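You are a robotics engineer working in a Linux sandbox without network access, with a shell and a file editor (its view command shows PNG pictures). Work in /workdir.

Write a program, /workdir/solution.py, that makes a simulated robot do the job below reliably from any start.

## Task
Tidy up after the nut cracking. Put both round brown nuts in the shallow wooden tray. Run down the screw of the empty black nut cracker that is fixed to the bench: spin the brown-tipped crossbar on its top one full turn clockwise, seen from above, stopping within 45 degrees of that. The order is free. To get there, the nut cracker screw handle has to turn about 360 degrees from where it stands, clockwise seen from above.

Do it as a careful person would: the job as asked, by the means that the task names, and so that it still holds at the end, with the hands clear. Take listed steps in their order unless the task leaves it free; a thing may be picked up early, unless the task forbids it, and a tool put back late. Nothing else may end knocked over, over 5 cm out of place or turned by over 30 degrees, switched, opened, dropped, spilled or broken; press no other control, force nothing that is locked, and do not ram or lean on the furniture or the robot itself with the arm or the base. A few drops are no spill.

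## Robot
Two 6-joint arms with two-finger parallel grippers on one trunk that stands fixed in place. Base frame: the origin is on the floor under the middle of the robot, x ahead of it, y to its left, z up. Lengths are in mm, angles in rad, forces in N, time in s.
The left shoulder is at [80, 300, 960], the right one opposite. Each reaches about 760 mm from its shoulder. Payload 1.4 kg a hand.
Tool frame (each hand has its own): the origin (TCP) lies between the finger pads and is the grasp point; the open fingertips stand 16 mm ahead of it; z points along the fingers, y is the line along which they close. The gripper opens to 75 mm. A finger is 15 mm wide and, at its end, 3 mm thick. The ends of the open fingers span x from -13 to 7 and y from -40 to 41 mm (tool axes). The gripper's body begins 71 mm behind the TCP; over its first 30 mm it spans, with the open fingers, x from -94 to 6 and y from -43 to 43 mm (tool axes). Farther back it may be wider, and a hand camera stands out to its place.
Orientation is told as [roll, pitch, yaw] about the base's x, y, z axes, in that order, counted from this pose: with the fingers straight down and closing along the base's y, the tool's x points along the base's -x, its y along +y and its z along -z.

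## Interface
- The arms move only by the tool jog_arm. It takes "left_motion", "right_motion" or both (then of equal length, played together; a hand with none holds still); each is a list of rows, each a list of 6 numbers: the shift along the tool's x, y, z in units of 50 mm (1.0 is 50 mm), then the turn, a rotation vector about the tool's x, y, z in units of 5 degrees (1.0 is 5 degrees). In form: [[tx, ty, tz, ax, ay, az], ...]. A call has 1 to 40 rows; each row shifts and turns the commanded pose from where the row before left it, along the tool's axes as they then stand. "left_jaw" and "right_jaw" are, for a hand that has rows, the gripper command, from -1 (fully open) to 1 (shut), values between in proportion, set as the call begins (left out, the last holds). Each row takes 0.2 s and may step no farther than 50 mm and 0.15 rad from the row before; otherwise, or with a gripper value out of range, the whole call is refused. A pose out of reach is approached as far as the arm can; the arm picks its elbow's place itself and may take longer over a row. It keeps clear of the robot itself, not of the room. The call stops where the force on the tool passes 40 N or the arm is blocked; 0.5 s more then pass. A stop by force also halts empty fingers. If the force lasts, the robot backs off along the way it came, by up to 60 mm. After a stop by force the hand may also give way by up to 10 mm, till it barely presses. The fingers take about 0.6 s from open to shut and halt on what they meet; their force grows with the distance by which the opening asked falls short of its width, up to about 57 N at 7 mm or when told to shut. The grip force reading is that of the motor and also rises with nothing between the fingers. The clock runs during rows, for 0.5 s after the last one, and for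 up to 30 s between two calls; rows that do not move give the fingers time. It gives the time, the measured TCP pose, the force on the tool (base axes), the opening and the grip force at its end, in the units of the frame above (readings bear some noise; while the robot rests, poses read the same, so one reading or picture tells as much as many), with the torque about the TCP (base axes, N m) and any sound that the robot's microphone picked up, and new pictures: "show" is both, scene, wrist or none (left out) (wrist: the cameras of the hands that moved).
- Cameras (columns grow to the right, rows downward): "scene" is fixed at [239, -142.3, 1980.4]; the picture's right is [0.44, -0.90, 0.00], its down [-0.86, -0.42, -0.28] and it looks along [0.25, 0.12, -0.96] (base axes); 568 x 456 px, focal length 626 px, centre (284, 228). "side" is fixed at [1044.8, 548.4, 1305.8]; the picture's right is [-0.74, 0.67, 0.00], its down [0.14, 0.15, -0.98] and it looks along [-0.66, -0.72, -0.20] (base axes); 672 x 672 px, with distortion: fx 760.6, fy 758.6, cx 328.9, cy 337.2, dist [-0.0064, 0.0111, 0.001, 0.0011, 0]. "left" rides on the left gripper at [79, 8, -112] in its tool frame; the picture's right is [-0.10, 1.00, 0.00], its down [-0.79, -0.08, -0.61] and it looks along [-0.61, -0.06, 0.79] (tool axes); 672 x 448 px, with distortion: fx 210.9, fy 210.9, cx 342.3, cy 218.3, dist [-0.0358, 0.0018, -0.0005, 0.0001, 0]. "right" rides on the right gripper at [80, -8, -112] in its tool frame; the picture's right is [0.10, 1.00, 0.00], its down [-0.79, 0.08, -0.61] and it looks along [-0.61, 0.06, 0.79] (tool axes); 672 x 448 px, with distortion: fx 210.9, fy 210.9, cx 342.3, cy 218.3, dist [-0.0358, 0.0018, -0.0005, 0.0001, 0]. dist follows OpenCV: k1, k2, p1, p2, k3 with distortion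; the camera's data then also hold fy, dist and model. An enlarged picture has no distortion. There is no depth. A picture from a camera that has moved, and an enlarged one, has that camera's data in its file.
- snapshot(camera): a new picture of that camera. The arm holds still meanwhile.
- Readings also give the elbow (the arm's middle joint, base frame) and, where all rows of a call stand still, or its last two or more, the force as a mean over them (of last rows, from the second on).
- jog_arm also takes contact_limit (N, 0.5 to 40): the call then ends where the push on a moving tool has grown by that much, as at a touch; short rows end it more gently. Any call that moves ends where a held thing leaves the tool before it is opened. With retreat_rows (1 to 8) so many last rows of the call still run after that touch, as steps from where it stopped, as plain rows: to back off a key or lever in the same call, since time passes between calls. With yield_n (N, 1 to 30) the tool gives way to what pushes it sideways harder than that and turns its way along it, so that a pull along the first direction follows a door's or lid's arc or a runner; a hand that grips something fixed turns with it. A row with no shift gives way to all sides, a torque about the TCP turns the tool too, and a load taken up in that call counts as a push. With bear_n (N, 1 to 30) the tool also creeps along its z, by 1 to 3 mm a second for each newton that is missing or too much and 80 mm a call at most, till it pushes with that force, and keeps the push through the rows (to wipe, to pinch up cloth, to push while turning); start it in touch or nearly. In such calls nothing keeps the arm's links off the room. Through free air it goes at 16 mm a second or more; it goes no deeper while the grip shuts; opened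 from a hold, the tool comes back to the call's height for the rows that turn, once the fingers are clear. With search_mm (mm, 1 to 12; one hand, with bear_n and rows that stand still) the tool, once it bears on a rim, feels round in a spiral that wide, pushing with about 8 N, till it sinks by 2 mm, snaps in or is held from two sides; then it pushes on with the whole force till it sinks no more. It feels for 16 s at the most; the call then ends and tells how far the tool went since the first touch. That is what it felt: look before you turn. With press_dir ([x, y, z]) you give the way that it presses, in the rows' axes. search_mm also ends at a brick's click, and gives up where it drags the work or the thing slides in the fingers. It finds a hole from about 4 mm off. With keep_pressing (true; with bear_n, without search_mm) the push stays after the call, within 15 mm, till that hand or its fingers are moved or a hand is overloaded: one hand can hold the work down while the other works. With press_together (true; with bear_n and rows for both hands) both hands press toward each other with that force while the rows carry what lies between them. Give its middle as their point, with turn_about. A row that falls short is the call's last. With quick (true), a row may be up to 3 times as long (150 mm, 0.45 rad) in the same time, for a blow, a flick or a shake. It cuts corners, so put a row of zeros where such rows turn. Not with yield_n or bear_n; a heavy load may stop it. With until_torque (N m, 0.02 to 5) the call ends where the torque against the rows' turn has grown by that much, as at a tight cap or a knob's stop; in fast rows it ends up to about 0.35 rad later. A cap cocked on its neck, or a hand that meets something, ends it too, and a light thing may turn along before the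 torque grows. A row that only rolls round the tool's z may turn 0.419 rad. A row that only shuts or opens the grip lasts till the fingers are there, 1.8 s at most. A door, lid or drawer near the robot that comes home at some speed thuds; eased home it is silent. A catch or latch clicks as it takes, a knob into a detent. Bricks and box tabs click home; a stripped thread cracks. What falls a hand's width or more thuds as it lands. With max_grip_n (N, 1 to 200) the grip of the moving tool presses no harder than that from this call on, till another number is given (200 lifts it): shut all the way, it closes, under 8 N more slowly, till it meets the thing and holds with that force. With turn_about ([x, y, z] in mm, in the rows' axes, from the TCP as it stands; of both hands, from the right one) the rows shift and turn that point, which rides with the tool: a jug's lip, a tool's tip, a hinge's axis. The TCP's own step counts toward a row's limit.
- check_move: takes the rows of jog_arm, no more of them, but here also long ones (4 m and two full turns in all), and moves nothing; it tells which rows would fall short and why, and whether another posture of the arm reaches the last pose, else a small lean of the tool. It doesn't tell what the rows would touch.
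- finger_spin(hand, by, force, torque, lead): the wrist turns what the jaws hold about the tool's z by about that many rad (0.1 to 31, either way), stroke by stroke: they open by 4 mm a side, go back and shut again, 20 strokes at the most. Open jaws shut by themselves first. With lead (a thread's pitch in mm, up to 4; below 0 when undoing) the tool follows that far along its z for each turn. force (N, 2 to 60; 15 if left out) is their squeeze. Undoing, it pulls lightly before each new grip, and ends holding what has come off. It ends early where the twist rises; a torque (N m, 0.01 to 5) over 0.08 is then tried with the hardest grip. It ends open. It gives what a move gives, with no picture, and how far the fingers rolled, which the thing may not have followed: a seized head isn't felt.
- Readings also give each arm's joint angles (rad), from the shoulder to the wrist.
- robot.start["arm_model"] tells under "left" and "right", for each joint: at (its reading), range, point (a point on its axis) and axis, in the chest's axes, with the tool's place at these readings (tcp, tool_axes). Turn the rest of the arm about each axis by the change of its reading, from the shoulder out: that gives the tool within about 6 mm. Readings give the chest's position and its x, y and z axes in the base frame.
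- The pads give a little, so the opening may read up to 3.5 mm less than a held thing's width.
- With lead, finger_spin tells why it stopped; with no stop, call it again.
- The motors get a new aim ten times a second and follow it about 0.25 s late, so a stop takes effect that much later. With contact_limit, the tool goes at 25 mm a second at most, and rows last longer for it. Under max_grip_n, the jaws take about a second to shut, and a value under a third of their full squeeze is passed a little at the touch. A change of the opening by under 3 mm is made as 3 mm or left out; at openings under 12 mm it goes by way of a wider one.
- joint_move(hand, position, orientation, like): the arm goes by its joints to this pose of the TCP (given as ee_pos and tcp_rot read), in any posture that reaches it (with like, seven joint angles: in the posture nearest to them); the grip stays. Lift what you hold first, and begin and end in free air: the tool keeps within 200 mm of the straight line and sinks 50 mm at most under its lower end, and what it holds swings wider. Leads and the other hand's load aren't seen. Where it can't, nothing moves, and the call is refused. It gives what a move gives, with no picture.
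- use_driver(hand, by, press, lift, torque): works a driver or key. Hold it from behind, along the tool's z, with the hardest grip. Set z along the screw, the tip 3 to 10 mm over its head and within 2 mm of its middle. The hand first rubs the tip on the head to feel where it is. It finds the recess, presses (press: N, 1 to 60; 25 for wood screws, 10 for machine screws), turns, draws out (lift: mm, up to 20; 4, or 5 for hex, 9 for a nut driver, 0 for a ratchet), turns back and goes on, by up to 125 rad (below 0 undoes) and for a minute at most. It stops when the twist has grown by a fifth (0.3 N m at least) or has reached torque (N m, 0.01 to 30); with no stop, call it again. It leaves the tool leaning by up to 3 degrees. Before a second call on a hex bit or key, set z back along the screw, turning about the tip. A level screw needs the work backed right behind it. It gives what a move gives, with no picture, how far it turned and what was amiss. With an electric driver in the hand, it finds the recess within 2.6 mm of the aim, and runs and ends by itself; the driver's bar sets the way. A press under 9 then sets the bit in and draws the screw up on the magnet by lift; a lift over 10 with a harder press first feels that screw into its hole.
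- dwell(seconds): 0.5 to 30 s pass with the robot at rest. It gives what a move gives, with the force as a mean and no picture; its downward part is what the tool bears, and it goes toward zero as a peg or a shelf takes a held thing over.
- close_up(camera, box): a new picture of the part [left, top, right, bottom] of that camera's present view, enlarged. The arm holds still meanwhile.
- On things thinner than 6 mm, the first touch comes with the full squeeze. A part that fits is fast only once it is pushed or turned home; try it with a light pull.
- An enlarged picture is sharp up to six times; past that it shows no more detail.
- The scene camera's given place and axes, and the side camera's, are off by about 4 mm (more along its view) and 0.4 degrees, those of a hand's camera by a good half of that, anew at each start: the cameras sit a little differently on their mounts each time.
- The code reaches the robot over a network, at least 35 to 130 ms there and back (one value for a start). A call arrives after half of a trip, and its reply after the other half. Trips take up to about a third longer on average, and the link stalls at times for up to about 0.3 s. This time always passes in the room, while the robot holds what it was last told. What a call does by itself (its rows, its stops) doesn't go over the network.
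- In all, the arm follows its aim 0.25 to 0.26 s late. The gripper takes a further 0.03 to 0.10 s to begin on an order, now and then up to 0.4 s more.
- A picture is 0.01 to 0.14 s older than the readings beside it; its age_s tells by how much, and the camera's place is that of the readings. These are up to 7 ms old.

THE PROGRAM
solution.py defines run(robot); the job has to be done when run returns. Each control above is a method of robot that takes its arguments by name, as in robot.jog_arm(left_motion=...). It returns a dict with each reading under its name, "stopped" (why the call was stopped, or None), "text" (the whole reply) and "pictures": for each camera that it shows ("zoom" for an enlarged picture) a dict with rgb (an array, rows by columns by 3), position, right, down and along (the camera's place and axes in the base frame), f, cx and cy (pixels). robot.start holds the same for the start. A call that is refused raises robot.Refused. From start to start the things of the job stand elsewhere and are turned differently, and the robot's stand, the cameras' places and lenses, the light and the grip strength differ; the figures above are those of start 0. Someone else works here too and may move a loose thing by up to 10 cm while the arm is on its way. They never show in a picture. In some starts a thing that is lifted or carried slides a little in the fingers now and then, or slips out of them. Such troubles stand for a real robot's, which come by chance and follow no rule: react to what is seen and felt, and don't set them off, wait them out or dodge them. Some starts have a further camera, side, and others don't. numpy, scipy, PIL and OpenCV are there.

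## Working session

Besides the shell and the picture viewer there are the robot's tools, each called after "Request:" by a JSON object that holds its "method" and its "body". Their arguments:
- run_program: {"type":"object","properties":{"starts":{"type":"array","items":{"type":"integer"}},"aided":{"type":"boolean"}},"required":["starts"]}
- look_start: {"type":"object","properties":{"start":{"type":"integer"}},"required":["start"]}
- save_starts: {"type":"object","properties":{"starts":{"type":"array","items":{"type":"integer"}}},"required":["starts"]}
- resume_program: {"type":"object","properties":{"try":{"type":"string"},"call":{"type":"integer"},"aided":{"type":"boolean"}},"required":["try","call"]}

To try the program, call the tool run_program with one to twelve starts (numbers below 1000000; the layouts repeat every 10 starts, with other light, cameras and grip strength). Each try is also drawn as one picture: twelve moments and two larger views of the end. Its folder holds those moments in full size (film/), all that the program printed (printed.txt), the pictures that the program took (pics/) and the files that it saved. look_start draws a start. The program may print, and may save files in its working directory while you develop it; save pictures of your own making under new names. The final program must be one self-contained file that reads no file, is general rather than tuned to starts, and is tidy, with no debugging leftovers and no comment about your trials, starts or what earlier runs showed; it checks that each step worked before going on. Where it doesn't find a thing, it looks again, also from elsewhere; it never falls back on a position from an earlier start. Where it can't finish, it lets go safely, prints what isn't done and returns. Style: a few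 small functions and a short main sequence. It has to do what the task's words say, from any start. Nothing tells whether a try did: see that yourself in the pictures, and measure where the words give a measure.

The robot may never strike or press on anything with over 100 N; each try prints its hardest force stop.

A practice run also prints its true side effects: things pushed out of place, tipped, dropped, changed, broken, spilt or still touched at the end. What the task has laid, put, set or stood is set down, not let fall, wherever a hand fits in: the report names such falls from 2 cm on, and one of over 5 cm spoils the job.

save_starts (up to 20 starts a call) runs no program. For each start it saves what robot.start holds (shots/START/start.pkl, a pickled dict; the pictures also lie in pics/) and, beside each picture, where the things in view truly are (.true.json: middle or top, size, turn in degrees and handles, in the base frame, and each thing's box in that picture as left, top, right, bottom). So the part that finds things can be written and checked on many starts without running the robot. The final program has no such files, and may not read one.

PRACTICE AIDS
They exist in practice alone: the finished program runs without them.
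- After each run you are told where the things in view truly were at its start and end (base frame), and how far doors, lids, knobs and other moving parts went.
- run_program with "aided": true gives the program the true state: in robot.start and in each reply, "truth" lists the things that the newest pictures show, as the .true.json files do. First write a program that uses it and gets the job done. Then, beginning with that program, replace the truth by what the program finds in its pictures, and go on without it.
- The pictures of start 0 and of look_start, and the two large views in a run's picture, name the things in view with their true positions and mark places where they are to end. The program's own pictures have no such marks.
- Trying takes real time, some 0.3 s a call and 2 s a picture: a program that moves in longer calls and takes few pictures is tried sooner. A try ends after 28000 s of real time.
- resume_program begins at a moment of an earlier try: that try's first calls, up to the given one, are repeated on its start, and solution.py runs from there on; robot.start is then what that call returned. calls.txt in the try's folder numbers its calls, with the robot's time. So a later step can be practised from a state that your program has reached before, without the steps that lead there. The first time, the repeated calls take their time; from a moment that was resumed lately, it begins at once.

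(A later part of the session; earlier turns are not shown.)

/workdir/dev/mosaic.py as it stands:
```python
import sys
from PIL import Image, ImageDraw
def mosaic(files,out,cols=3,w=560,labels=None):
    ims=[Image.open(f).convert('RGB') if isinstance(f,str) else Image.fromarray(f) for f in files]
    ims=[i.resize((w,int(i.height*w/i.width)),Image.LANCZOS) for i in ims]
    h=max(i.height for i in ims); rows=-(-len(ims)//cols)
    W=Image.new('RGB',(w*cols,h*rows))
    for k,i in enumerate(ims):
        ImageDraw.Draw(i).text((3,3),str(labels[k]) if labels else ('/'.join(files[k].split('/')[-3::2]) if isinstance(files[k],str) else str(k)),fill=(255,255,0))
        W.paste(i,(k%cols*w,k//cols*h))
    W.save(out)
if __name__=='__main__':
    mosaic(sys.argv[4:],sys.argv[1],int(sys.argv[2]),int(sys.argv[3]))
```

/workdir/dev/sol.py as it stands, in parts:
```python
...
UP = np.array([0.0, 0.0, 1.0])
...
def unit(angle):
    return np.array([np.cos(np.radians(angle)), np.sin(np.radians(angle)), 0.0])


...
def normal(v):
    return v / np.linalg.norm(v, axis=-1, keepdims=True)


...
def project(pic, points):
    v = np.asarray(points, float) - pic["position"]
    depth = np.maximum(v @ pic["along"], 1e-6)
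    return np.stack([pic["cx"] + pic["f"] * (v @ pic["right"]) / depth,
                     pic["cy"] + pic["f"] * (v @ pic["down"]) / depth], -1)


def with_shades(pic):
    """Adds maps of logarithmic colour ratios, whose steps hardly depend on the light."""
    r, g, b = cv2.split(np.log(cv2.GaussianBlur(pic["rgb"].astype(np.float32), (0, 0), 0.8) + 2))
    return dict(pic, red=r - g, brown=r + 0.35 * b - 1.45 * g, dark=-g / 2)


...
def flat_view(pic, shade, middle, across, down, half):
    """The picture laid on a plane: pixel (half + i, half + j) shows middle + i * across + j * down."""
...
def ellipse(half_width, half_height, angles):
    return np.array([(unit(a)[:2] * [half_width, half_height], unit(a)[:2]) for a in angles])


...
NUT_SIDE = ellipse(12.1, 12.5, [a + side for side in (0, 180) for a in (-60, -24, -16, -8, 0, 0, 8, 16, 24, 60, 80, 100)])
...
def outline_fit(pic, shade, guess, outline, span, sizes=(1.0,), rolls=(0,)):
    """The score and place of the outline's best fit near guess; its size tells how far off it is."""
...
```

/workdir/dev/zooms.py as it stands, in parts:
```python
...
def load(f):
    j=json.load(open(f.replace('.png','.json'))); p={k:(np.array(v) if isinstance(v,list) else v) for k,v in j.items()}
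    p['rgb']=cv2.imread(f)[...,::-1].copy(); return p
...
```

```bash
cd /workdir; for d in runs/011_* runs/013_*; do echo $d; grep -E "^ SIGHT|^SIGHT|TIPS" $d/log.txt | sed -e 's/SIGHT (True, array(/ =>/' -e 's/SIGHT (False, array(/ NO/' | awk '/TIPS/{printf "\n   T%s", $2; next} /=>|NO/{gsub(/ /,""); gsub(/\)\)/,""); printf "%s", $0; next} {printf " | %s ", $2}'; echo; done
```

```text
runs/011_start101
 | 0.71 =>[-4.5,-10.,10.3] | 0.70 =>[-4.7,-8.5,8.3] | 0.87 =>[1.3,-9.1,7.3] | 0.75 =>[6.4,-15.6,9.8] | 0.73 =>[-6.3,2.2,7.] | 0.75 =>[-5.,1.6,4.9] | 0.81 =>[-4.6,0.1,4.4] | 0.72 =>[-6.6,-11.4,7.8] | 0.70 =>[-5.2,-8.2,6.8] | 0.84 =>[-4.2,-8.8,5.] | 0.61 =>[0.8,-16.9,5.5] | 0.57 =>[-10.9,0.2,10.6] | 0.64 =>[-7.2,-3.,10.] | 0.64 =>[-11.1,0.6,10.4] | 0.64 =>[-11.1,0.6,10.9] | 0.64 =>[-9.4,1.5,10.4]
runs/011_start103
 | 0.80 =>[-16.6,0.7,-5.1] | 0.80 =>[-13.8,1.5,-7.3] | 0.88 =>[-8.9,2.,-12.4] | 0.80 =>[-16.4,1.3,-5.4] | 0.80 =>[-13.5,1.5,-7.3] | 0.88 =>[-11.,1.8,-9.3] | 0.80 =>[-16.,1.3,-5.8] | 0.79 =>[-13.1,1.5,-7.6] | 0.88 =>[-10.6,3.3,-10.1] | 0.79 =>[-15.5,0.8,-6.3] | 0.79 =>[-13.9,1.7,-7.] | 0.88 =>[-9.8,3.3,-9.4] | 0.81 =>[-16.9,0.6,-5.4] | 0.80 =>[-14.,1.8,-7.2] | 0.89 =>[-8.9,2.9,-11.8] | 0.80 =>[-16.9,0.7,-5.4] | 0.79 =>[-13.9,1.4,-7.3] | 0.90 =>[-9.7,2.5,-9.3] | 0.81 =>[-5.4,-4.9,-5.1] | 0.79 =>[-2.5,-4.6,-6.9] | 0.87 =>[0.2,-3.3,-8.4] | 0.77 =>[3.,-7.,-2.6] | 0.76 =>[-3.2,-4.6,-6.8] | 0.80 =>[1.5,-2.5,-8.8] | 0.89 =>[1.5,-2.,-8.8] | 0.66 =>[-6.7,1.2,-2.8] | 0.92 =>[-18.3,-5.2,-5.1] | 0.86 =>[-16.4,-3.7,-5.7] | 0.88 =>[-16.3,-5.7,-5.6] | 0.87 =>[-18.2,-5.8,-5.2]
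runs/011_start104
 | 0.80 =>[-7.9,-11.9,11.] | 0.79 =>[-10.,-10.1,8.9] | 0.83 =>[-6.8,-12.2,6.] | 0.78 =>[-6.,-12.6,10.5] | 0.78 =>[-15.9,-11.,13.9] | 0.80 =>[-11.9,-7.,12.1] | 0.85 =>[-6.7,-9.6,9.6] | 0.65 =>[-10.6,-11.9,9.7] | 0.65 =>[-13.9,-7.5,8.1] | 0.73 =>[-13.4,-8.9,9.2] | 0.68 =>[-13.4,-8.9,8.7] | 0.72 =>[-13.9,-7.5,8.6] | 0.68 =>[-11.8,-7.8,8.7]
runs/011_start105
 | 0.81 =>[3.1,8.,11.2] | 0.82 =>[1.,5.7,8.5] | 0.86 =>[3.7,6.1,6.7] | 0.81 =>[2.1,8.2,9.7] | 0.82 =>[3.6,6.6,7.6] | 0.86 =>[1.3,4.2,7.7] | 0.80 =>[2.9,7.9,9.6] | 0.81 =>[0.9,6.1,8.] | 0.87 =>[1.1,5.1,7.6] | 0.80 =>[2.8,7.9,9.1] | 0.82 =>[1.4,5.3,8.] | 0.88 =>[0.6,2.3,7.6] | 0.81 =>[3.6,7.8,10.6] | 0.82 =>[2.2,7.2,7.4] | 0.88 =>[0.3,4.4,7.9] | 0.81 =>[1.8,7.6,9.6] | 0.81 =>[1.6,5.9,7.8] | 0.87 =>[1.9,4.4,7.3] | 0.81 =>[3.8,8.4,8.6] | 0.82 =>[2.3,5.7,7.5] | 0.88 =>[1.4,3.2,7.1] | 0.81 =>[4.7,8.6,10.4] | 0.82 =>[2.7,5.7,7.9] | 0.87 =>[1.6,3.2,7.] | 0.80 =>[2.2,8.2,9.1] | 0.81 =>[2.1,6.6,7.7] | 0.88 =>[0.4,2.8,7.7] | 0.80 =>[3.8,7.8,9.3] | 0.82 =>[1.9,6.1,8.2] | 0.87 =>[1.1,3.1,7.3] | 0.82 =>[2.3,7.9,9.7] | 0.83 =>[0.7,6.2,8.9] | 0.85 =>[2.,5.1,6.5] | 0.80 =>[3.9,8.,9.3] | 0.81 =>[1.9,6.2,7.7] | 0.87 =>[0.9,4.2,7.2] | 0.68 =>[-4.7,1.6,16.3] | 0.80 =>[-6.7,2.3,16.6] | 0.77 =>[-7.2,4.8,17.5] | 0.78 =>[-6.7,2.3,16.6] | 0.77 =>[-6.8,2.8,16.6]
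runs/011_start106
 | 0.75 =>[-2.2,-2.7,7.9] | 0.68 =>[-2.6,-3.,7.5] | 0.82 =>[3.3,-6.7,4.] | 0.71 =>[-0.6,-2.1,5.6] | 0.76 =>[-0.5,-0.2,3.2] | 0.76 =>[-0.5,-0.7,2.7] | 0.76 =>[2.6,-1.7,1.2] | 0.70 =>[-3.5,-1.4,9.] | 0.65 =>[4.5,-5.7,3.] | 0.80 =>[-1.,-2.3,5.4] | 0.67 =>[2.1,0.5,5.4] | 0.60 =>[-6.8,-6.5,4.1] | 0.64 =>[-7.8,-9.,4.1] | 0.62 =>[-0.1,-1.7,3.9] | 0.63 =>[-7.4,-7.4,4.6] | 0.60 =>[-9.3,-7.5,4.5]
runs/013_start110

   T0.87 | 0.77 =>[-3.4,-0.7,1.] | 0.78 =>[-1.4,0.8,1.5] | 0.83 =>[2.6,2.5,1.] | 0.77 =>[1.1,2.3,1.3]
   T0.62 | 0.81 =>[0.4,-8.8,-7.1] | 0.81 =>[4.,-9.9,-8.] | 0.87 =>[8.6,-9.2,-8.6] | 0.74 =>[-1.4,-8.,-3.6] | 0.65 =>[-3.1,-13.3,-9.2] | 0.64 =>[3.8,-9.2,-9.6] | 0.61 =>[1.7,-8.9,-8.7] | 0.63 =>[3.7,-8.7,-9.6] | 0.62 =>[2.1,-9.8,-9.3]
runs/013_start111

   T0.89 | 0.77 =>[-13.2,-9.1,12.4] | 0.78 =>[-14.1,-9.6,10.4] | 0.88 =>[-14.4,-10.,10.4] | 0.69 =>[-12.1,-12.9,10.7]
   T0.77 | 0.68 =>[-5.3,5.6,-0.5] | 0.71 =>[0.2,1.9,-2.1] | 0.74 =>[-3.7,-0.3,-1.4]
   T0.59 | 0.77 =>[-12.5,-8.6,10.2] | 0.72 =>[-11.2,-5.4,8.8] | 0.83 =>[-9.3,-7.,6.5] | 0.66 =>[-8.4,-12.8,8.1] | 0.52 =>[-12.7,1.2,8.1] | 0.66 =>[-11.8,3.4,7.7] | 0.82 =>[-21.5,-7.6,16.7] | 0.55 =>[-11.3,2.5,7.7] | 0.80 =>[-21.9,-8.4,17.3]
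runs/013_start112

   T0.77 | 0.83 =>[-0.8,12.9,-10.] | 0.80 =>[4.5,14.4,-8.7] | 0.87 =>[6.9,12.5,-9.2] | 0.76 =>[2.5,12.8,-10.]
   T0.98 | 0.76 =>[3.9,13.5,-9.6] | 0.80 =>[8.9,12.3,-9.3] | 0.85 =>[9.7,13.9,-7.] | 0.66 =>[38.6,9.4,-7.4] | 0.60 =>[-7.5,2.,-6.1] | 0.75 =>[-3.3,0.9,-6.8] | 0.72 =>[-3.,-0.1,-6.7] | 0.70 =>[-5.1,0.4,-6.4] | 0.70 =>[-4.9,-0.1,-6.9]
runs/013_start113

   T0.57 | 0.82 =>[10.2,-1.4,-4.1] | 0.80 =>[13.3,-1.1,-5.4] | 0.84 =>[12.1,-1.,-4.4] | 0.78 =>[12.4,0.8,-1.7]
   T0.74 | 0.72 =>[13.3,-2.3,-8.5] | 0.69 =>[20.7,4.3,-12.3] | 0.78 =>[15.3,0.5,-9.4] | 0.59 =>[13.3,-1.8,-5.] | 0.90 =>[6.3,-4.7,-3.5] | 0.87 =>[6.5,-6.2,-4.] | 0.88 =>[4.4,-3.9,-3.8] | 0.86 =>[6.2,-2.7,-3.7]
runs/013_start114

   T0.83 | 0.82 =>[6.9,-15.7,8.8] | 0.78 =>[6.4,-14.7,6.5] | 0.82 =>[4.8,-11.9,6.7] | 0.77 =>[9.3,-16.4,10.6]
   T0.96 | 0.79 =>[0.2,-16.3,12.5] | 0.77 =>[2.9,-11.5,11.1] | 0.83 =>[3.3,-10.6,10.6] | 0.60 =>[7.1,-17.2,6.] | 0.55 =>[-2.3,-5.5,9.6] | 0.68 =>[1.7,-5.7,10.4] | 0.68 =>[1.4,-4.7,10.4] | 0.69 =>[2.3,-7.1,10.] | 0.66 =>[1.7,-5.7,10.4]
runs/013_start115

   T0.63 | 0.79 =>[-8.9,2.8,5.5] | 0.78 =>[-9.1,1.8,4.6] | 0.77 =>[-11.3,-2.,5.4] | 0.69 =>[4.9,6.3,8.3]
   T0.86 | 0.74 =>[-10.6,3.9,6.1] | 0.74 =>[-12.7,3.3,5.5] | 0.81 =>[-13.7,1.6,5.] | 0.78 =>[0.,6.5,9.4] | 0.64 =>[-12.6,-1.1,15.5] | 0.78 =>[-16.2,-1.7,16.3] | 0.76 =>[-16.,-2.7,16.8] | 0.80 =>[-16.2,-1.7,16.3] | 0.78 =>[-16.2,-1.7,16.8]
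runs/013_start117

   T0.80 | 0.80 =>[4.,-3.1,7.9] | 0.78 =>[8.3,-4.5,4.2] | 0.81 =>[3.6,0.7,5.7] | 0.77 =>[10.,-1.8,6.4]
   T0.56 | 0.59 =>[5.2,10.,2.7] | 0.51 =>[11.6,18.5,-4.7] | 0.58 =>[10.1,14.5,-2.3]
   T0.61 | 0.65 =>[-2.5,3.2,10.2] | 0.62 =>[-0.9,0.,9.7] | 0.58 =>[0.8,2.7,8.4]
   T0.66 | 0.74 =>[4.,-4.3,8.2] | 0.76 =>[6.2,-5.8,5.] | 0.79 =>[2.8,-3.5,5.6] | 0.81 =>[6.2,-11.,5.6] | 0.65 =>[-6.7,12.8,17.3] | 0.64 =>[-7.1,8.5,16.8] | 0.63 =>[-3.7,10.2,17.3] | 0.66 =>[-5.6,10.1,16.3] | 0.66 =>[-6.,11.,17.2]
runs/013_start119

   T0.60 | 0.74 =>[28.8,36.5,2.5] | 0.75 =>[38.7,37.3,-1.1] | 0.80 =>[42.,34.6,-1.3] | 0.52 =>[42.6,1.7,32.3] | 0.36 NO[42.6,1.7,32.3] | 0.36 NO[42.6,1.7,32.3] | 0.53 =>[37.9,44.3,13.] | 0.48 =>[61.6,55.9,-6.1] | 0.40 NO[61.6,55.9,-6.1] | 0.39 NO[61.6,55.9,-6.1] | 0.46 =>[85.3,45.7,13.7] | 0.43 NO[85.3,45.7,13.7] | 0.38 NO[85.3,45.7,13.7] | 0.41 NO[85.3,45.7,13.7]
```

View /workdir/runs/013_start119/sight02.jpg

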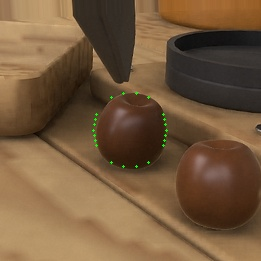

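```bash
cd /workdir; grep -n -E "SURVEY|SIGHT[0-9]|TIPS|TRAY_MOVED" runs/013_start117/log.txt | head -30; awk '/TIPS 0.56/{f=1} f{print; n++} n>32{exit}' runs/013_start117/log.txt | cut -c1-170; cd runs/013_start117; ls sight*; python3 /workdir/dev/mosaic.py /tmp/m.png 4 260 $(ls sight*.jpg | sed -n '5,12p')
```

```text
16:SURVEY (array([ 706.,  -76., 1034.]), 0.0, 316.0, array([678.9, 122.1, 905. ]), 72.0, [array([621.1, -18.5, 891.5]), array([ 648. , -122. ,  891.5])])
23: TIPS 0.80 [-4.6  1.2  5.4]
25: SIGHT2 0.80 [ 4.  -3.1  7.9] dist 206
30: SIGHT3 0.78 [ 4.3 -1.5 -3.6] dist 168
34: SIGHT4 0.81 [-4.6  5.2  1.5] dist 137
53:TRAY_MOVED False
61: SIGHT5 0.77 [ 6.3 -2.5 -1.4] dist 171
69:SURVEY (array([ 706.,  -76., 1034.]), 0.0, 316.0, array([677.3, 120.5, 905. ]), 72.0, [array([686. , 134.4, 896. ]), array([ 648. , -122. ,  891.5])])
76: TIPS 0.56 [-2.3 -5.   1.8]
78: SIGHT7 0.59 [ 5.2 10.   2.7] dist 214
83: SIGHT8 0.51 [ 6.4  8.5 -7.4] dist 179
88: SIGHT9 0.58 [-1.5 -4.   2.4] dist 152
111:SURVEY (array([ 706.,  -76., 1034.]), 0.0, 316.0, array([680.2, 119.6, 905. ]), 72.0, [array([ 647.1, -108.3,  891.5]), array([692.2, 140.7, 896. ])])
119: TIPS 0.61 [-2.8 -9.5 -4.9]
121: SIGHT13 0.65 [-12.5 -11.3  12.5] dist 184
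126: SIGHT14 0.62 [ 1.5 -3.2 -0.5] dist 165
130: SIGHT15 0.58 [ 1.7  2.6 -1.3] dist 150
148:TRAY_MOVED False
165:SURVEY (array([ 706.,  -76., 1034.]), 0.0, 316.0, array([677.9, 122.4, 905. ]), 72.0, [array([686. , 134.4, 896. ]), array([602.5, -36.1, 891.5])])
173: TIPS 0.66 [-3.9  2.5  5. ]
175: SIGHT17 0.74 [-6.  -2.5  1.8] dist 198
182: SIGHT18 0.76 [ 2.2 -1.5 -3.2] dist 168
186: SIGHT19 0.79 [-3.4  2.3  0.6] dist 139
204:TRAY_MOVED False
212: SIGHT20 0.81 [ 3.3 -7.5 -2.1] dist 172
220:SURVEY (array([ 706.,  -76., 1034.]), 0.0, 316.0, array([680.8, 118.3, 905. ]), 72.0, [array([687. , 132.4, 896. ]), array([655.2,  89.7, 896. ])])
231: SIGHT22 0.65 [-7.5 10.1  4.7] dist 183
267: SIGHT23 0.64 [-0.4 -4.3 -0.5] dist 184
301: SIGHT24 0.63 [3.4 1.7 0.5] dist 190
339: SIGHT25 0.66 [-1.9 -0.1 -1. ] dist 184
 TIPS 0.56 [-2.3 -5.   1.8]
CALIBRATE [0. 0. 0.]
 SIGHT7 0.59 [ 5.2 10.   2.7] dist 214
SIGHT (True, array([ 5.2, 10. ,  2.7]))
  go  [ 633.2 -137.8  916.4   46.8   41. ] (5, 3)
   96 r n6 [ 622.4 -149.8  931.7   47.6   41.6] [0.4 2.  0.7 0.7 0.5] w39.0 g0 F [3. 0. 0.]   
   98 r n5 [ 633.7 -138.4  915.9   46.8   40.9] [ 0.6 -0.6 -0.5 -0.  -0.1] w39.0 g0 F [-3. -1. -0.]   
 SIGHT8 0.51 [ 6.4  8.5 -7.4] dist 179
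SIGHT (True, array([11.6, 18.5, -4.7]))
  go  [ 644.4 -125.8  901.5   46.8   41. ] (5, 3)
   99 r n4 [ 636.5 -134.7  910.3   46.9   40.9] [-0.6  0.2 -0.6  0.1 -0.1] w39.0 g0 F [-9. -2. -1.]   
   100 r n3 [ 637.4 -132.7  905.6   46.5   40.1] [-7.  -6.8  4.1 -0.4 -0.9] w39.0 g0 F [-0. -2.  3.]   REACH
 SIGHT9 0.58 [-1.5 -4.   2.4] dist 152
SIGHT (True, array([10.1, 14.5, -2.3]))
  go  [ 644.4 -125.8  901.5   46.8   41. ] (5, 3)
   101 r n2 [ 640.4 -128.2  906.8   46.3   40.6] [-4.  -2.3  5.3 -0.5 -0.4] w38.9 g0 F [-3. -2.  5.]   
   102 r n2 [ 640.9 -127.8  908.    46.3   40.8] [-2.5 -1.4  5.2 -0.4 -0.1] w38.9 g0 F [-2. -2.  3.]   REACH
  go  [ 644.4 -125.8  897.5   46.8   41. ] (3, 4.5)
   104 r n4 [ 641.  -127.6  907.7   46.3   41. ] [-3.4 -1.7 10.2 -0.6 -0. ] w38.9 g0 F [-3. -3.  5.]   
   104 r n2 [ 641.  -128.   907.4   46.3   41. ] [-2.5 -1.7  7.3 -0.4 -0. ] w38.9 g0 F [-2. -2.  6.]   REACH
  go  [ 634.2 -135.1  948.7   46.3   41. ] (10, 12)
   106 r n5 [ 639.6 -129.3  909.4   46.8   40.8] [  5.4   5.8 -39.3   0.4  -0.2] w39.0 g0 F [ 0.  2. -2.]   REACH
  go [ 324.8 -284.6 1034.7   23.4   35.4] [ 290. -300. 1020.    0.   30.] (20,)
   108 r n6 [ 539.9 -174.2  951.1   40.4   39.6] [-0.3  4.2  2.1  1.   0.5] w39.0 g0 F [10.  2.  2.]   
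   110 r n5 [ 461.1 -216.7  983.3   33.4   38.9] [3.8 2.5 1.4 0.2 1.2] w39.0 g0 F [6. 1. 1.]   
   111 r n5 [ 374.5 -258.2 1018.3   27.    36.3] [ 0.   1.9  3.4 -0.   0. ] w39.0 g0 F [5. 0. 2.]   
   113 r n5 [ 313.2 -291.9 1031.    16.4   33.7] [-1.6 -2.8  0.5 -0.3 -0.2] w39.0 g0 F [-0. -1.  0.]   
   115 r n5 [ 290.  -300.  1019.5    0.3   30.2] [ 0.   0.  -0.5  0.3  0.2] w39.0 g0 F [ 2. -2.  4.]   
 FIT tray_match 0.92 [680.2 119.6 905. ] 72.0
  go [ 247.9  384.9 1020.3   -0.1   30.1] [ 205.  470. 1020.    0.   30.] (20,)
   122 l n5 [ 244.7  385.8 1020.     0.3   29.8] [-3.2  0.9 -0.4  0.3 -0.3] w38.1 g0 F [3. 0. 1.]   
   123 l n5 [ 202.5  469.3 1017.3    0.1   29.3] [-2.5 -0.7 -2.7  0.1 -0.7] w38.1 g0 F [-0. -2. -4.]   
  go [ 247.5 -385.  1019.8    0.1   30.1] [ 205. -470. 1020.    0.   30.] (20,)
sight02.jpg
sight03.jpg
sight04.jpg
sight05.jpg
sight07.jpg
sight08.jpg
sight09.jpg
sight13.jpg
sight14.jpg
sight15.jpg
sight17.jpg
sight18.jpg
sight19.jpg
sight20.jpg
sight22.jpg
sight23.jpg
sight24.jpg
sight25.jpg
sight26.jpg
```

View /tmp/m.png

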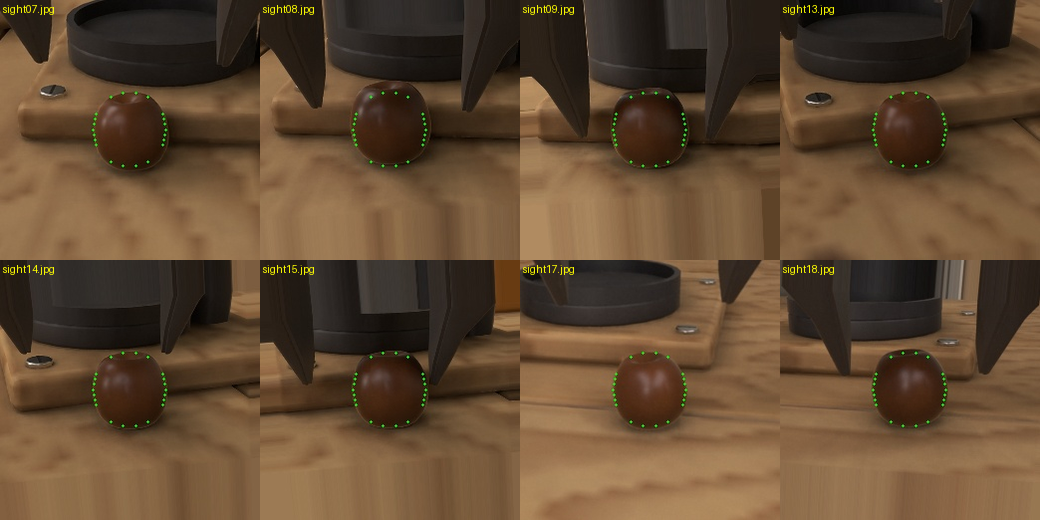

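```bash
cd /workdir; ls runs/013_start117/pics | head -40 | tr '\n' ' '; ls runs/013_start117/pics | wc -l; f=$(ls runs/013_start117/pics/*zoom*.json | sed -n 12p); echo $f; cat $f; echo; cat dev/zooms.py; cat dev/picks.py; ls runs
```

```text
000_left.json 000_left.png 000_right.json 000_right.png 000_scene.json 000_scene.png 000_side.json 000_side.png 011_zoom.json 011_zoom.png 012_zoom.json 012_zoom.png 013_zoom.json 013_zoom.png 014_zoom.json 014_zoom.png 015_zoom.json 015_zoom.png 016_zoom.json 016_zoom.png 017_zoom.json 017_zoom.png 018_zoom.json 018_zoom.png 019_zoom.json 019_zoom.png 027_zoom.json 027_zoom.png 028_zoom.json 028_zoom.png 032_zoom.json 032_zoom.png 034_zoom.json 034_zoom.png 050_zoom.json 050_zoom.png 057_zoom.json 057_zoom.png 063_zoom.json 063_zoom.png 198
runs/013_start117/pics/032_zoom.json
{"position": [490.3, 61.7, 938.7], "right": [0.5495, 0.8322, 0.0731], "down": [0.0381, -0.1124, 0.9929], "along": [0.8346, -0.5428, -0.0935], "f": 1223.5, "cx": 331.7, "cy": 391.7, "age_s": 0.047}
import glob,json,numpy as np,cv2,re
def load(f):
    j=json.load(open(f.replace('.png','.json'))); p={k:(np.array(v) if isinstance(v,list) else v) for k,v in j.items()}
    p['rgb']=cv2.imread(f)[...,::-1].copy(); return p
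def pics(run): return [(f,load(f)) for f in sorted(glob.glob(run+'/pics/*_zoom.png'))]
import sys,re,glob
for f in sys.argv[1:]:
    L=open(f+'/log.txt').read().split('\n'); print('==',f)
    seen=0
    for i,l in enumerate(L):
        if re.search(r' w2\d\.\d g',l) and i and ' n4 ' in l and not any(re.search(r' w2\d\.\d g',x) for x in L[max(0,i-4):i]):
            js=[j for j in range(i-1,max(0,i-22),-1) if re.match(r' SIGHT\d',L[j])][:2]
            mv=[x for x in L[js[1]:i] if re.match(r'   \d+ [lr] n',x)]
            print(L[js[0]].strip()[:44].ljust(44),'| moves',len(mv),'|',mv[0].split(']',1)[1].split('w')[0] if mv else '', mv[0].split('F')[1][:16] if mv else '','|',mv[-1].strip()[:108] if mv else '')
            seen+=1
            if seen>3: break
002_start0
006_start1
006_start3
007_start12
007_start17
007_start20
007_start33
007_start41
007_start43
007_start44
007_start46
007_start48
007_start55
007_start63
007_start67
008_start0
009_start0
010_start0
010_start3
010_start7
011_start101
011_start103
011_start104
011_start105
011_start106
012_start13
012_start15
012_start19
012_start2
012_start23
012_start5
012_start53
012_start73
012_start8
012_start83
012_start9
012_start93
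013_start110
013_start111
013_start112
013_start113
013_start114
013_start115
013_start117
013_start119
```

```bash
cd /workdir/dev; cat > nutset.py <<'E'
import glob,re,pickle,numpy as np,cv2,json
import sol
from zooms import load
D=[]
for run in sorted(glob.glob('../runs/011_*')+glob.glob('../runs/013_*')):
    L=[l for l in open(run+'/log.txt') if re.match(r' SIGHT\d| TIPS',l)]
    fs=[f for f in sorted(glob.glob(run+'/pics/*_zoom.png'),key=lambda f:int(f.split('/')[-1].split('_')[0])) if json.load(open(f.replace('.png','.json')))['position'][2]<1200]
    print(run,len(L),len(fs))
    if len(L)!=len(fs): continue
    for l,f in zip(L,fs):
        if 'TIPS' in l: continue
        p=load(f)
        if p['position'][2]>1020 and p['along'][2]>-0.2: continue
        dist=float(l.split('dist')[1]); h,w=p['rgb'].shape[:2]
        ray=p['along']+p['right']*(w/2-p['cx'])/p['f']+p['down']*(h/2-p['cy'])/p['f']; ray/=np.linalg.norm(ray)
        g=p['position']+ray*dist
        if g[2]>960: continue
        s,found=sol.outline_fit(sol.with_shades(p),'brown',g,sol.NUT_SIDE,36,np.arange(.94,1.07,.02))
        D.append((run.split('/')[-1],l.split()[0],f,found,s))
pickle.dump(D,open('nutset.pkl','wb')); print(len(D))
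E
time python3 nutset.py
```

```text
../runs/011_start101 16 16
../runs/011_start103 30 30
../runs/011_start104 13 13
../runs/011_start105 41 41
../runs/011_start106 16 16
../runs/013_start110 15 15
../runs/013_start111 19 19
../runs/013_start112 15 15
../runs/013_start113 14 14
../runs/013_start114 15 15
../runs/013_start115 15 15
../runs/013_start117 23 23
../runs/013_start119 15 15
160
real	0m5.856s
user	0m4.687s
sys	0m0.685s
```

```bash
cd /workdir/dev; cat > nutfit.py <<'E'
import pickle,sys,numpy as np,cv2
import sol
from sol import *
from zooms import load
D=pickle.load(open('nutset.pkl','rb'))
def fit(pic,guess,outline,span,sizes,fn,blur=1.2,gap=2.4):
    ray,half,best=guess-pic['position'],2*span+60,(-np.inf,None)
    across=normal(np.cross(ray,UP))/2; down=np.cross(normal(ray),across)
    views={s:cv2.GaussianBlur(flat_view(pic,s,guess,across,down,half),(0,0),blur) for s in('brown','dark','red')}
    for size in sizes:
        st={}
        for k,view in views.items():
            inner,outer=(np.array([cv2.getRectSubPix(view,(4*span+1,)*2,tuple(half+2*size*p+s*n)) for p,n in outline]) for s in(-gap,gap))
            st[k]=inner-outer
        _,top,_,(i,j)=cv2.minMaxLoc(fn(st).mean(0))
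        if top>best[0]: best=top,pic['position']+(ray+(i-2*span)*across+(j-2*span)*down)/size
    return best
V={
 'base':dict(fn=lambda s:np.tanh(s['brown']/0.2)),
 'sum':dict(fn=lambda s:np.tanh((s['brown']+s['dark'])/0.3)),
 'abs':dict(fn=lambda s:(np.tanh(s['brown']/0.2)+np.tanh(np.abs(s['dark'])/0.15))/2),
 'abs_f':dict(fn=lambda s:(np.tanh(s['brown']/0.15)+np.tanh(np.abs(s['dark'])/0.1))/2,blur=0.6,gap=1.3),
 'fine':dict(fn=lambda s:np.tanh(s['brown']/0.12),blur=0.6,gap=1.3),
}
if __name__=='__main__':
    R=[]
    for run,name,f,g,s in D:
        p=with_shades(load(f)); d0=np.linalg.norm(g-p['position'])
        r={k:fit(p,g,NUT_SIDE,5,np.arange(.86,1.2,.01),**v) for k,v in V.items()}
        R.append(r)
        if '105' in run and len(R)%5: continue
        print(run[-3:],name.ljust(8),'%.0f'%d0,' | '.join('%.2f %5.1f'%(s,np.linalg.norm(q-p['position'])-d0) for s,q in r.values()))
    pickle.dump(R,open('nutfit.pkl','wb'))
E
time python3 nutfit.py | awk '$1==117||$1==111||$1==106||$1==101||$1==110||$1==113'
```

```text
101 SIGHT2   201 0.71   0.0 | 0.79   2.0 | 0.76   0.0 | 0.81   0.0 | 0.82   0.0
101 SIGHT3   166 0.70   0.0 | 0.81   1.7 | 0.77   1.7 | 0.80   1.7 | 0.81   1.7
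101 SIGHT4   153 0.87   0.0 | 0.96   0.0 | 0.92   1.5 | 0.89   1.5 | 0.91   0.0
101 SIGHT5   168 0.75   0.0 | 0.89  -3.3 | 0.82  -3.3 | 0.86   0.0 | 0.85   0.0
101 SIGHT7   198 0.74   0.0 | 0.88  -2.0 | 0.82  -2.0 | 0.86  -2.0 | 0.85  -2.0
101 SIGHT8   170 0.75  -1.7 | 0.91  -1.7 | 0.84  -1.7 | 0.87  -1.7 | 0.85   0.0
101 SIGHT9   146 0.81   1.5 | 0.94  -1.4 | 0.88   0.0 | 0.89   0.0 | 0.90   0.0
101 SIGHT11  193 0.73   0.0 | 0.89  -3.8 | 0.82  -1.9 | 0.85  -1.9 | 0.84  -1.9
101 SIGHT12  168 0.70  -1.7 | 0.87  -1.7 | 0.80  -1.7 | 0.84  -1.7 | 0.82  -3.3
101 SIGHT13  148 0.84  -1.5 | 0.96  -2.9 | 0.90  -1.5 | 0.90  -1.5 | 0.89  -2.9
101 SIGHT14  170 0.60   0.0 | 0.77  -3.3 | 0.71   0.0 | 0.73  -1.7 | 0.71  -5.0
106 SIGHT2   202 0.76  -2.0 | 0.91  -4.0 | 0.84  -2.0 | 0.87  -2.0 | 0.86   0.0
106 SIGHT3   167 0.68  -1.7 | 0.81  12.6 | 0.79  -3.3 | 0.83  -1.7 | 0.80  -1.7
106 SIGHT4   152 0.81   0.0 | 0.94   1.5 | 0.88   0.0 | 0.86   0.0 | 0.83  -1.5
106 SIGHT5   158 0.72   0.0 | 0.86  -1.6 | 0.78  -1.6 | 0.84  -1.6 | 0.83  -1.6
106 SIGHT7   205 0.76   0.0 | 0.90  -2.0 | 0.84   0.0 | 0.85  -2.0 | 0.84  -2.0
106 SIGHT8   167 0.76   0.0 | 0.92  -1.7 | 0.85   0.0 | 0.88  -1.7 | 0.86  -1.7
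106 SIGHT9   148 0.76  -1.5 | 0.90  -1.5 | 0.85  -1.5 | 0.88  -2.9 | 0.85  -2.9
106 SIGHT11  200 0.70   0.0 | 0.78   0.0 | 0.79   0.0 | 0.82   0.0 | 0.81   0.0
106 SIGHT12  175 0.63  -1.7 | 0.82   1.8 | 0.76  -3.4 | 0.77  -9.9 | 0.76  -8.3
106 SIGHT13  137 0.80   0.0 | 0.96  -2.7 | 0.89   0.0 | 0.90  -1.4 | 0.87  -1.4
106 SIGHT14  167 0.67   0.0 | 0.82   0.0 | 0.76   0.0 | 0.77   0.0 | 0.76   0.0
110 SIGHT2   204 0.77   0.0 | 0.92  -2.0 | 0.86   0.0 | 0.88  -2.0 | 0.87  -2.0
110 SIGHT3   166 0.78   0.0 | 0.94  -1.6 | 0.87   0.0 | 0.89  -1.6 | 0.87  -1.6
110 SIGHT4   145 0.83  -1.4 | 0.95  -4.2 | 0.90  -1.4 | 0.91  -1.4 | 0.90  -1.4
110 SIGHT5   169 0.77   0.0 | 0.92  -1.7 | 0.86  -1.7 | 0.88  -1.7 | 0.87  -1.7
110 SIGHT7   207 0.81   0.0 | 0.95  -2.1 | 0.89   0.0 | 0.90  -2.1 | 0.89  -2.1
110 SIGHT8   168 0.80   0.0 | 0.96  -1.7 | 0.89  -1.7 | 0.89  -1.7 | 0.87  -1.7
110 SIGHT9   151 0.87  -1.5 | 0.96  -1.5 | 0.92  -1.5 | 0.93  -3.0 | 0.92  -3.0
110 SIGHT10  159 0.75   0.0 | 0.92  -1.6 | 0.84   0.0 | 0.86  -1.6 | 0.83  -1.6
111 SIGHT2   196 0.78   0.0 | 0.93   0.0 | 0.87   0.0 | 0.87  -1.9 | 0.85  -1.9
111 SIGHT3   166 0.78  -1.6 | 0.91  -1.6 | 0.85   1.7 | 0.85  -1.6 | 0.85  -1.6
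111 SIGHT4   144 0.88   0.0 | 0.98   1.5 | 0.93   1.5 | 0.92   1.5 | 0.93   0.0
111 SIGHT5   167 0.69   0.0 | 0.84  -3.3 | 0.76   0.0 | 0.80  -1.7 | 0.79  -1.7
111 SIGHT7   199 0.69   0.0 | 0.66   2.0 | 0.69  -2.0 | 0.71   0.0 | 0.76   0.0
111 SIGHT8   171 0.70   0.0 | 0.81   1.7 | 0.74   3.5 | 0.76   3.5 | 0.77  -1.7
111 SIGHT9   142 0.74   0.0 | 0.79  -2.8 | 0.76  -2.8 | 0.77   0.0 | 0.82   1.4
111 SIGHT11  200 0.77   0.0 | 0.89  -2.0 | 0.84  -2.0 | 0.87  -2.0 | 0.87  -2.0
111 SIGHT12  162 0.72   0.0 | 0.88  -3.2 | 0.82  -1.6 | 0.85   0.0 | 0.83   0.0
111 SIGHT13  149 0.82  -1.5 | 0.96  -2.9 | 0.90  -1.5 | 0.91  -2.9 | 0.89  -2.9
111 SIGHT14  169 0.66   0.0 | 0.80   0.0 | 0.77  -3.3 | 0.79  -4.9 | 0.76  -1.7
113 SIGHT2   218 0.82   0.0 | 0.94  -4.3 | 0.89  -2.2 | 0.90  -2.2 | 0.89  -2.2
113 SIGHT3   169 0.80  -1.7 | 0.95  -3.3 | 0.89  -1.7 | 0.90  -3.3 | 0.89  -3.3
113 SIGHT4   146 0.85   0.0 | 0.96  -1.4 | 0.91   0.0 | 0.92  -1.4 | 0.91  -1.4
113 SIGHT5   172 0.78   0.0 | 0.91  -1.7 | 0.85   0.0 | 0.88  -1.7 | 0.87  -1.7
113 SIGHT7   206 0.71   0.0 | 0.83  -2.0 | 0.79  -2.0 | 0.81  -2.0 | 0.81  -2.0
113 SIGHT8   174 0.68  -1.7 | 0.90  -1.7 | 0.81  -1.7 | 0.78  -3.4 | 0.71  -3.4
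113 SIGHT9   144 0.78   0.0 | 0.89  -1.4 | 0.84  -1.4 | 0.85  -2.8 | 0.86   0.0
113 SIGHT10  174 0.59   0.0 | 0.77   3.6 | 0.72  -1.7 | 0.75  -1.7 | 0.69  -1.7
117 SIGHT2   206 0.80   0.0 | 0.93   0.0 | 0.87   0.0 | 0.89  -2.0 | 0.88  -2.0
117 SIGHT3   168 0.78   0.0 | 0.93   0.0 | 0.87   0.0 | 0.86  -3.3 | 0.84  -3.3
117 SIGHT4   140 0.82  -1.4 | 0.92  -1.4 | 0.85  -1.4 | 0.90  -2.7 | 0.90  -1.4
117 SIGHT5   171 0.76   0.0 | 0.92  -1.7 | 0.86   0.0 | 0.85  -3.4 | 0.82   0.0
117 SIGHT7   214 0.59  -2.1 | 0.65 -21.2 | 0.58  -4.2 | 0.65  -2.1 | 0.69   0.0
117 SIGHT8   169 0.52  -3.3 | 0.66  -8.0 | 0.58  10.8 | 0.63  -3.3 | 0.64  -4.9
117 SIGHT9   149 0.57   1.5 | 0.56   3.0 | 0.59   3.0 | 0.68   3.0 | 0.67   3.0
117 SIGHT13  184 0.67  -1.8 | 0.68   3.8 | 0.63   0.0 | 0.69  -7.1 | 0.76  -1.8
117 SIGHT14  165 0.62   0.0 | 0.63   6.9 | 0.57  -1.6 | 0.65   3.4 | 0.71   1.7
117 SIGHT15  150 0.58   0.0 | 0.52   1.5 | 0.57  -4.4 | 0.69  -4.4 | 0.69  -1.5
117 SIGHT17  198 0.74   0.0 | 0.90  -2.0 | 0.83   0.0 | 0.84  -2.0 | 0.83  -2.0
117 SIGHT18  168 0.76   0.0 | 0.93  -1.7 | 0.86   0.0 | 0.84  -3.3 | 0.81  -3.3
117 SIGHT19  139 0.80   0.0 | 0.89   1.4 | 0.83   0.0 | 0.88   0.0 | 0.89   0.0
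117 SIGHT20  172 0.81   0.0 | 0.97  -1.7 | 0.90   0.0 | 0.89  -1.7 | 0.86   0.0
real	0m32.656s
user	0m32.536s
sys	0m0.156s
```

```bash
cd /workdir/dev; cat > nutprof.py <<'E'
from nutfit import *
V['mid']=dict(fn=lambda s:np.tanh(s['brown']/0.1),blur=0.9,gap=1.8)
V['sat']=dict(fn=lambda s:np.tanh(s['brown']/0.08))
ims=[]
for run,name,f,g,s in D:
    if (run[-3:],name) in [('117','SIGHT7'),('117','SIGHT8'),('117','SIGHT9'),('117','SIGHT13'),('117','SIGHT15'),('106','SIGHT12'),('101','SIGHT14'),('113','SIGHT10')]:
        p=with_shades(load(f)); d0=np.linalg.norm(g-p['position']); print(run,name,'%.0f'%d0)
        for k in('base','fine','mid','sat'):
            print('  ',k.ljust(5),' '.join('%2.0f'%(100*fit(p,g,NUT_SIDE,5,[z],**V[k])[0]) for z in np.arange(.86,1.15,.02)))
        ray=normal(g-p['position']); a=normal(np.cross(ray,UP)); b=np.cross(ray,a); k=7
        im=np.clip(flat_view(p,'rgb',g,a/k,b/k,125)*1.5,0,255).astype(np.uint8)
        br=flat_view(p,'brown',g,a/k,b/k,125); br=cv2.cvtColor(np.clip((br-np.median(br))*400+100,0,255).astype(np.uint8),cv2.COLOR_GRAY2RGB)
        for x in(im,br):
            for q,_ in NUT_SIDE: cv2.circle(x,tuple((125+k*q).astype(int)),1,(0,255,0),-1)
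        ims.append(np.hstack([im,br]))
cv2.imwrite('/tmp/m.png',np.vstack([np.hstack(ims[i:i+2]) for i in range(0,8,2)])[...,::-1])
E
python3 nutprof.py
```

```text
011_start101 SIGHT14 170
   base  39 42 46 51 55 58 60 60 60 58 55 50 45 42 42
   fine  44 46 49 51 53 58 62 67 70 70 64 56 45 48 47
   mid   52 56 61 66 72 76 78 78 77 77 74 69 61 58 58
   sat   65 72 77 82 85 87 88 88 87 86 83 80 75 70 69
011_start106 SIGHT12 175
   base  49 49 51 53 56 60 63 63 63 62 63 62 59 54 47
   fine  55 53 55 55 56 58 61 64 68 74 76 71 63 49 46
   mid   65 65 65 67 72 76 78 78 78 81 83 82 78 70 59
   sat   73 74 78 83 87 88 89 88 87 85 87 87 87 85 80
013_start113 SIGHT10 174
   base  43 47 51 54 56 57 58 59 58 56 53 47 42 42 41
   fine  42 44 49 57 61 63 64 68 69 64 56 47 47 47 45
   mid   55 60 66 71 74 74 74 77 77 75 70 61 53 53 54
   sat   71 76 79 81 82 82 81 82 82 81 79 75 68 62 63
013_start117 SIGHT7 214
   base  44 46 48 48 49 54 57 59 59 57 54 51 49 47 45
   fine  46 47 48 51 57 62 66 69 67 60 58 58 53 50 46
   mid   58 61 63 65 69 76 81 82 80 76 69 68 67 65 61
   sat   73 75 77 78 84 89 91 92 91 88 85 81 79 79 77
013_start117 SIGHT8 169
   base  44 47 49 51 51 51 50 50 52 51 49 46 41 40 39
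   fine  45 50 53 52 52 54 55 58 63 62 56 46 50 48 44
   mid   61 65 68 68 68 69 69 73 76 75 71 63 59 60 58
   sat   77 81 83 82 82 83 83 84 87 86 84 80 73 70 71
013_start117 SIGHT9 149
   base  34 37 40 44 50 55 57 57 55 53 49 44 40 39 40
   fine  38 40 44 49 55 60 67 67 65 58 49 47 45 47 45
   mid   45 48 53 60 68 76 79 78 75 68 61 55 55 57 56
   sat   54 59 66 74 83 87 89 88 85 81 78 73 71 68 67
013_start117 SIGHT13 184
   base  42 45 46 50 57 62 65 67 66 64 60 55 49 42 42
   fine  43 46 48 52 56 63 70 75 76 72 63 53 47 45 44
   mid   55 58 61 65 73 81 86 88 87 84 78 70 61 54 54
   sat   68 71 78 85 91 94 95 96 95 93 91 86 80 73 64
013_start117 SIGHT15 150
   base  34 35 39 41 47 53 57 58 57 54 51 47 41 38 38
   fine  37 36 40 45 48 55 65 69 68 62 52 44 43 45 43
   mid   45 46 50 55 65 75 80 80 78 75 68 60 53 53 53
   sat   55 56 63 74 84 88 90 90 89 86 83 78 72 65 62
```

View /tmp/m.png

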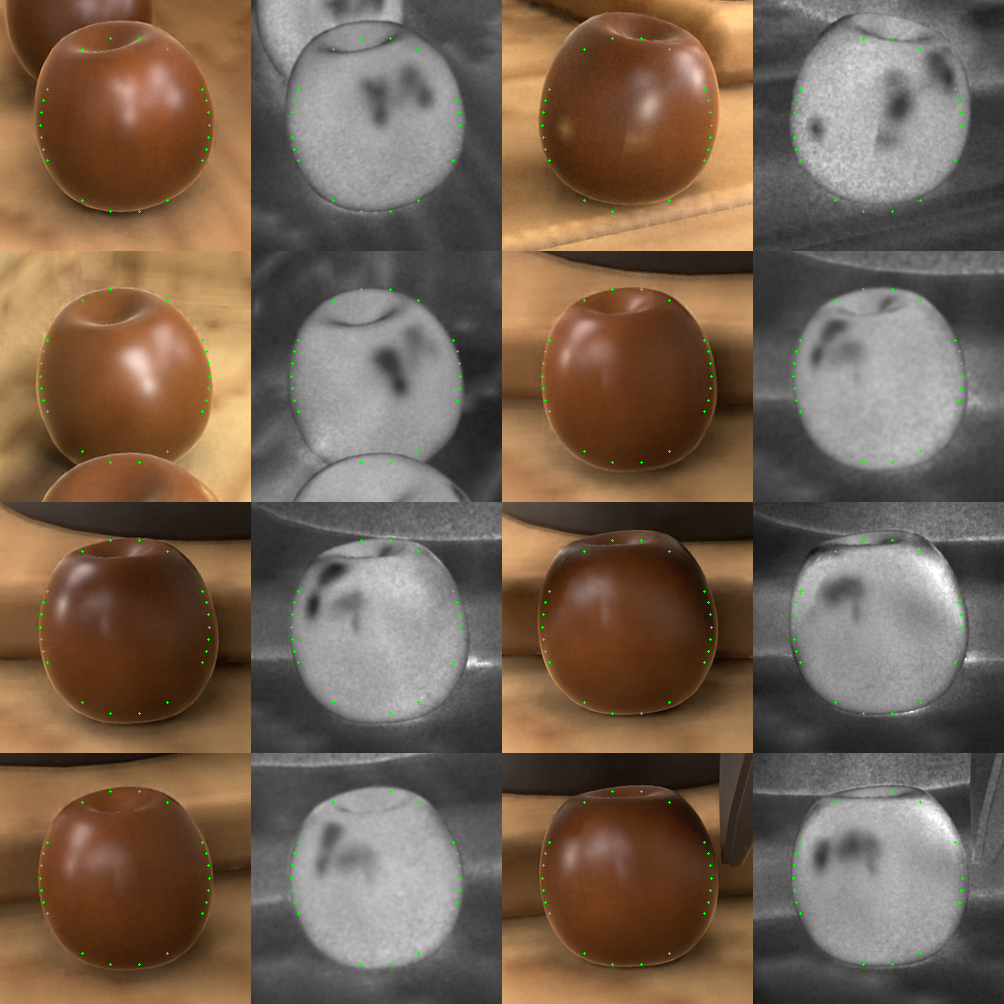

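```bash
cd /workdir/dev; cat > nutopt.py <<'E'
from nutfit import *
P=[(run,name,with_shades(load(f)),g) for i,(run,name,f,g,s) in enumerate(D) if '105' not in run and '103' not in run or i%4==0]
def shape(a,b,e,angs):
    o=[]
    for t in angs:
        c,s=unit(t)[:2]; r=(abs(c/a)**e+abs(s/b)**e)**(-1/e); o.append((r*np.array([c,s]),[c,s]))
    return np.array(o)
A0=[a+side for side in(0,180) for a in(-60,-24,-16,-8,0,0,8,16,24,60,80,100)]
A1=[a+side for side in(0,180) for a in(-45,-30,-18,-6,6,18,30,45,60,80,100,120)]
A2=list(range(0,360,12))
def ev(o,edge,label):
    r=[fit(p,g,o,4,np.arange(.9,1.13,.01),lambda s:np.tanh(s['brown']*6/edge),edge,2*edge) for run,name,p,g in P]
    sc=np.array([x[0] for x in r]); d=np.array([np.linalg.norm(x[1]-p['position']) for x,(_,_,p,_) in zip(r,P)]); d0=np.array([np.linalg.norm(g-p['position']) for _,_,p,g in P])
    hard=[i for i,x in enumerate(P) if (x[0][-3:],x[1]) in [('117','SIGHT7'),('117','SIGHT8'),('117','SIGHT9'),('106','SIGHT12'),('117','SIGHT13')]]
    print(label,edge,'mean %.3f min %.2f'%(sc.mean(),sc.min()),'bias %.1f sd %.1f'%((d-d0).mean(),(d-d0).std()),(d-d0)[hard].round(),sc[hard].round(2),flush=True)
ev(NUT_SIDE,0.65,'old')
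for nm,A in(('A0',A0),('A1',A1),('A2',A2)):
    for a,b,e in((12.2,12.8,2),(12.2,13.2,2),(12.2,12.8,2.2),(12.2,13.1,2.2)):
        ev(shape(a,b,e,A),0.65,f'{nm} {a} {b} {e}')
E
time python3 nutopt.py
```

```text
old 0.65 mean 0.866 min 0.67 bias -1.7 sd 1.6 [-8.  0. -5.  2. -2.] [0.78 0.73 0.67 0.7  0.8 ]
A0 12.2 12.8 2 0.65 mean 0.869 min 0.68 bias 0.9 sd 1.8 [-7.  2. -2.  3.  0.] [0.79 0.75 0.68 0.7  0.81]
A0 12.2 13.2 2 0.65 mean 0.867 min 0.68 bias 3.1 sd 2.2 [-5.  4.  0.  2.  4.] [0.79 0.77 0.69 0.69 0.82]
A0 12.2 12.8 2.2 0.65 mean 0.870 min 0.69 bias 3.1 sd 2.1 [-3.  4.  0.  5.  4.] [0.79 0.76 0.69 0.69 0.82]
A0 12.2 13.1 2.2 0.65 mean 0.867 min 0.67 bias 4.6 sd 2.2 [-2.  7.  2.  5.  4.] [0.78 0.78 0.7  0.67 0.83]
A1 12.2 12.8 2 0.65 mean 0.851 min 0.63 bias 0.2 sd 1.8 [-7.  0. -3.  2.  0.] [0.72 0.79 0.7  0.71 0.81]
A1 12.2 13.2 2 0.65 mean 0.849 min 0.61 bias 2.6 sd 2.2 [-5.  2. -2.  2.  2.] [0.72 0.81 0.71 0.72 0.83]
A1 12.2 12.8 2.2 0.65 mean 0.853 min 0.63 bias 3.4 sd 2.1 [-3.  4. -2.  5.  2.] [0.72 0.8  0.72 0.73 0.83]
A1 12.2 13.1 2.2 0.65 mean 0.851 min 0.61 bias 5.1 sd 2.3 [-2.  4.  0.  5.  4.] [0.72 0.82 0.73 0.71 0.83]
A2 12.2 12.8 2 0.65 mean 0.843 min 0.58 bias 0.1 sd 1.9 [-7. -2. -5. -1. -2.] [0.72 0.8  0.71 0.71 0.82]
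A2 12.2 13.2 2 0.65 mean 0.839 min 0.55 bias 2.8 sd 2.2 [-5.  2. -2.  0.  2.] [0.71 0.82 0.73 0.71 0.83]
A2 12.2 12.8 2.2 0.65 mean 0.845 min 0.58 bias 3.3 sd 1.8 [-3.  2. -2.  5.  2.] [0.72 0.81 0.72 0.71 0.83]
A2 12.2 13.1 2.2 0.65 mean 0.843 min 0.56 bias 5.3 sd 2.1 [-2.  4.  0.  3.  4.] [0.72 0.83 0.73 0.7  0.84]
real	0m45.168s
user	0m44.273s
sys	0m0.562s
```

```bash
cd /workdir/dev; cat > nutfalse.py <<'E'
from nutfit import *
O=ellipse(12.1, 12.7, [a + side for side in (0, 180) for a in (-60, -24, -16, -8, 0, 0, 8, 16, 24, 60, 80, 100)])
out=[]
for i,(run,name,f,g,s) in enumerate(D):
    p=load(f); d=np.linalg.norm(g-p['position'])
    if d<183 or ('105' in run or '103' in run) and i%4: continue
    c=project(p,g); r=16*p['f']/((g-p['position'])@p['along'])
    m=np.zeros(p['rgb'].shape[:2],np.uint8); cv2.circle(m,tuple(c.astype(int)),int(r),1,-1)
    p['rgb']=cv2.inpaint(p['rgb'],m,3,cv2.INPAINT_TELEA); p=with_shades(p)
    a=fit(p,g,O,32,np.arange(.88,1.14,.02),lambda s:np.tanh(s['brown']*6/.65),.65,1.3)
    b=fit(p,g,NUT_SIDE,32,np.arange(.88,1.14,.02),lambda s:np.tanh(s['brown']*5))
    out.append('%s %.2f/%.2f'%(run[-3:],a[0],b[0]))
print(' | '.join(out))
E
time python3 nutfalse.py
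```

```text
101 0.26/0.17 | 101 0.15/0.12 | 101 0.15/0.10 | 103 0.48/0.43 | 104 0.13/0.09 | 104 0.19/0.16 | 105 0.17/0.12 | 105 0.15/0.11 | 105 0.15/0.11 | 106 0.21/0.18 | 106 0.14/0.11 | 106 0.21/0.16 | 110 0.39/0.34 | 110 0.25/0.22 | 111 0.43/0.41 | 111 0.21/0.16 | 111 0.18/0.13 | 112 0.14/0.11 | 112 0.18/0.14 | 112 0.53/0.51 | 113 0.44/0.52 | 113 0.30/0.25 | 114 0.13/0.10 | 114 0.17/0.13 | 115 0.20/0.14 | 115 0.31/0.26 | 117 0.24/0.18 | 117 0.24/0.21 | 117 0.37/0.30 | 117 0.21/0.17 | 119 0.52/0.51
real	0m5.272s
user	0m4.847s
sys	0m0.566s
```

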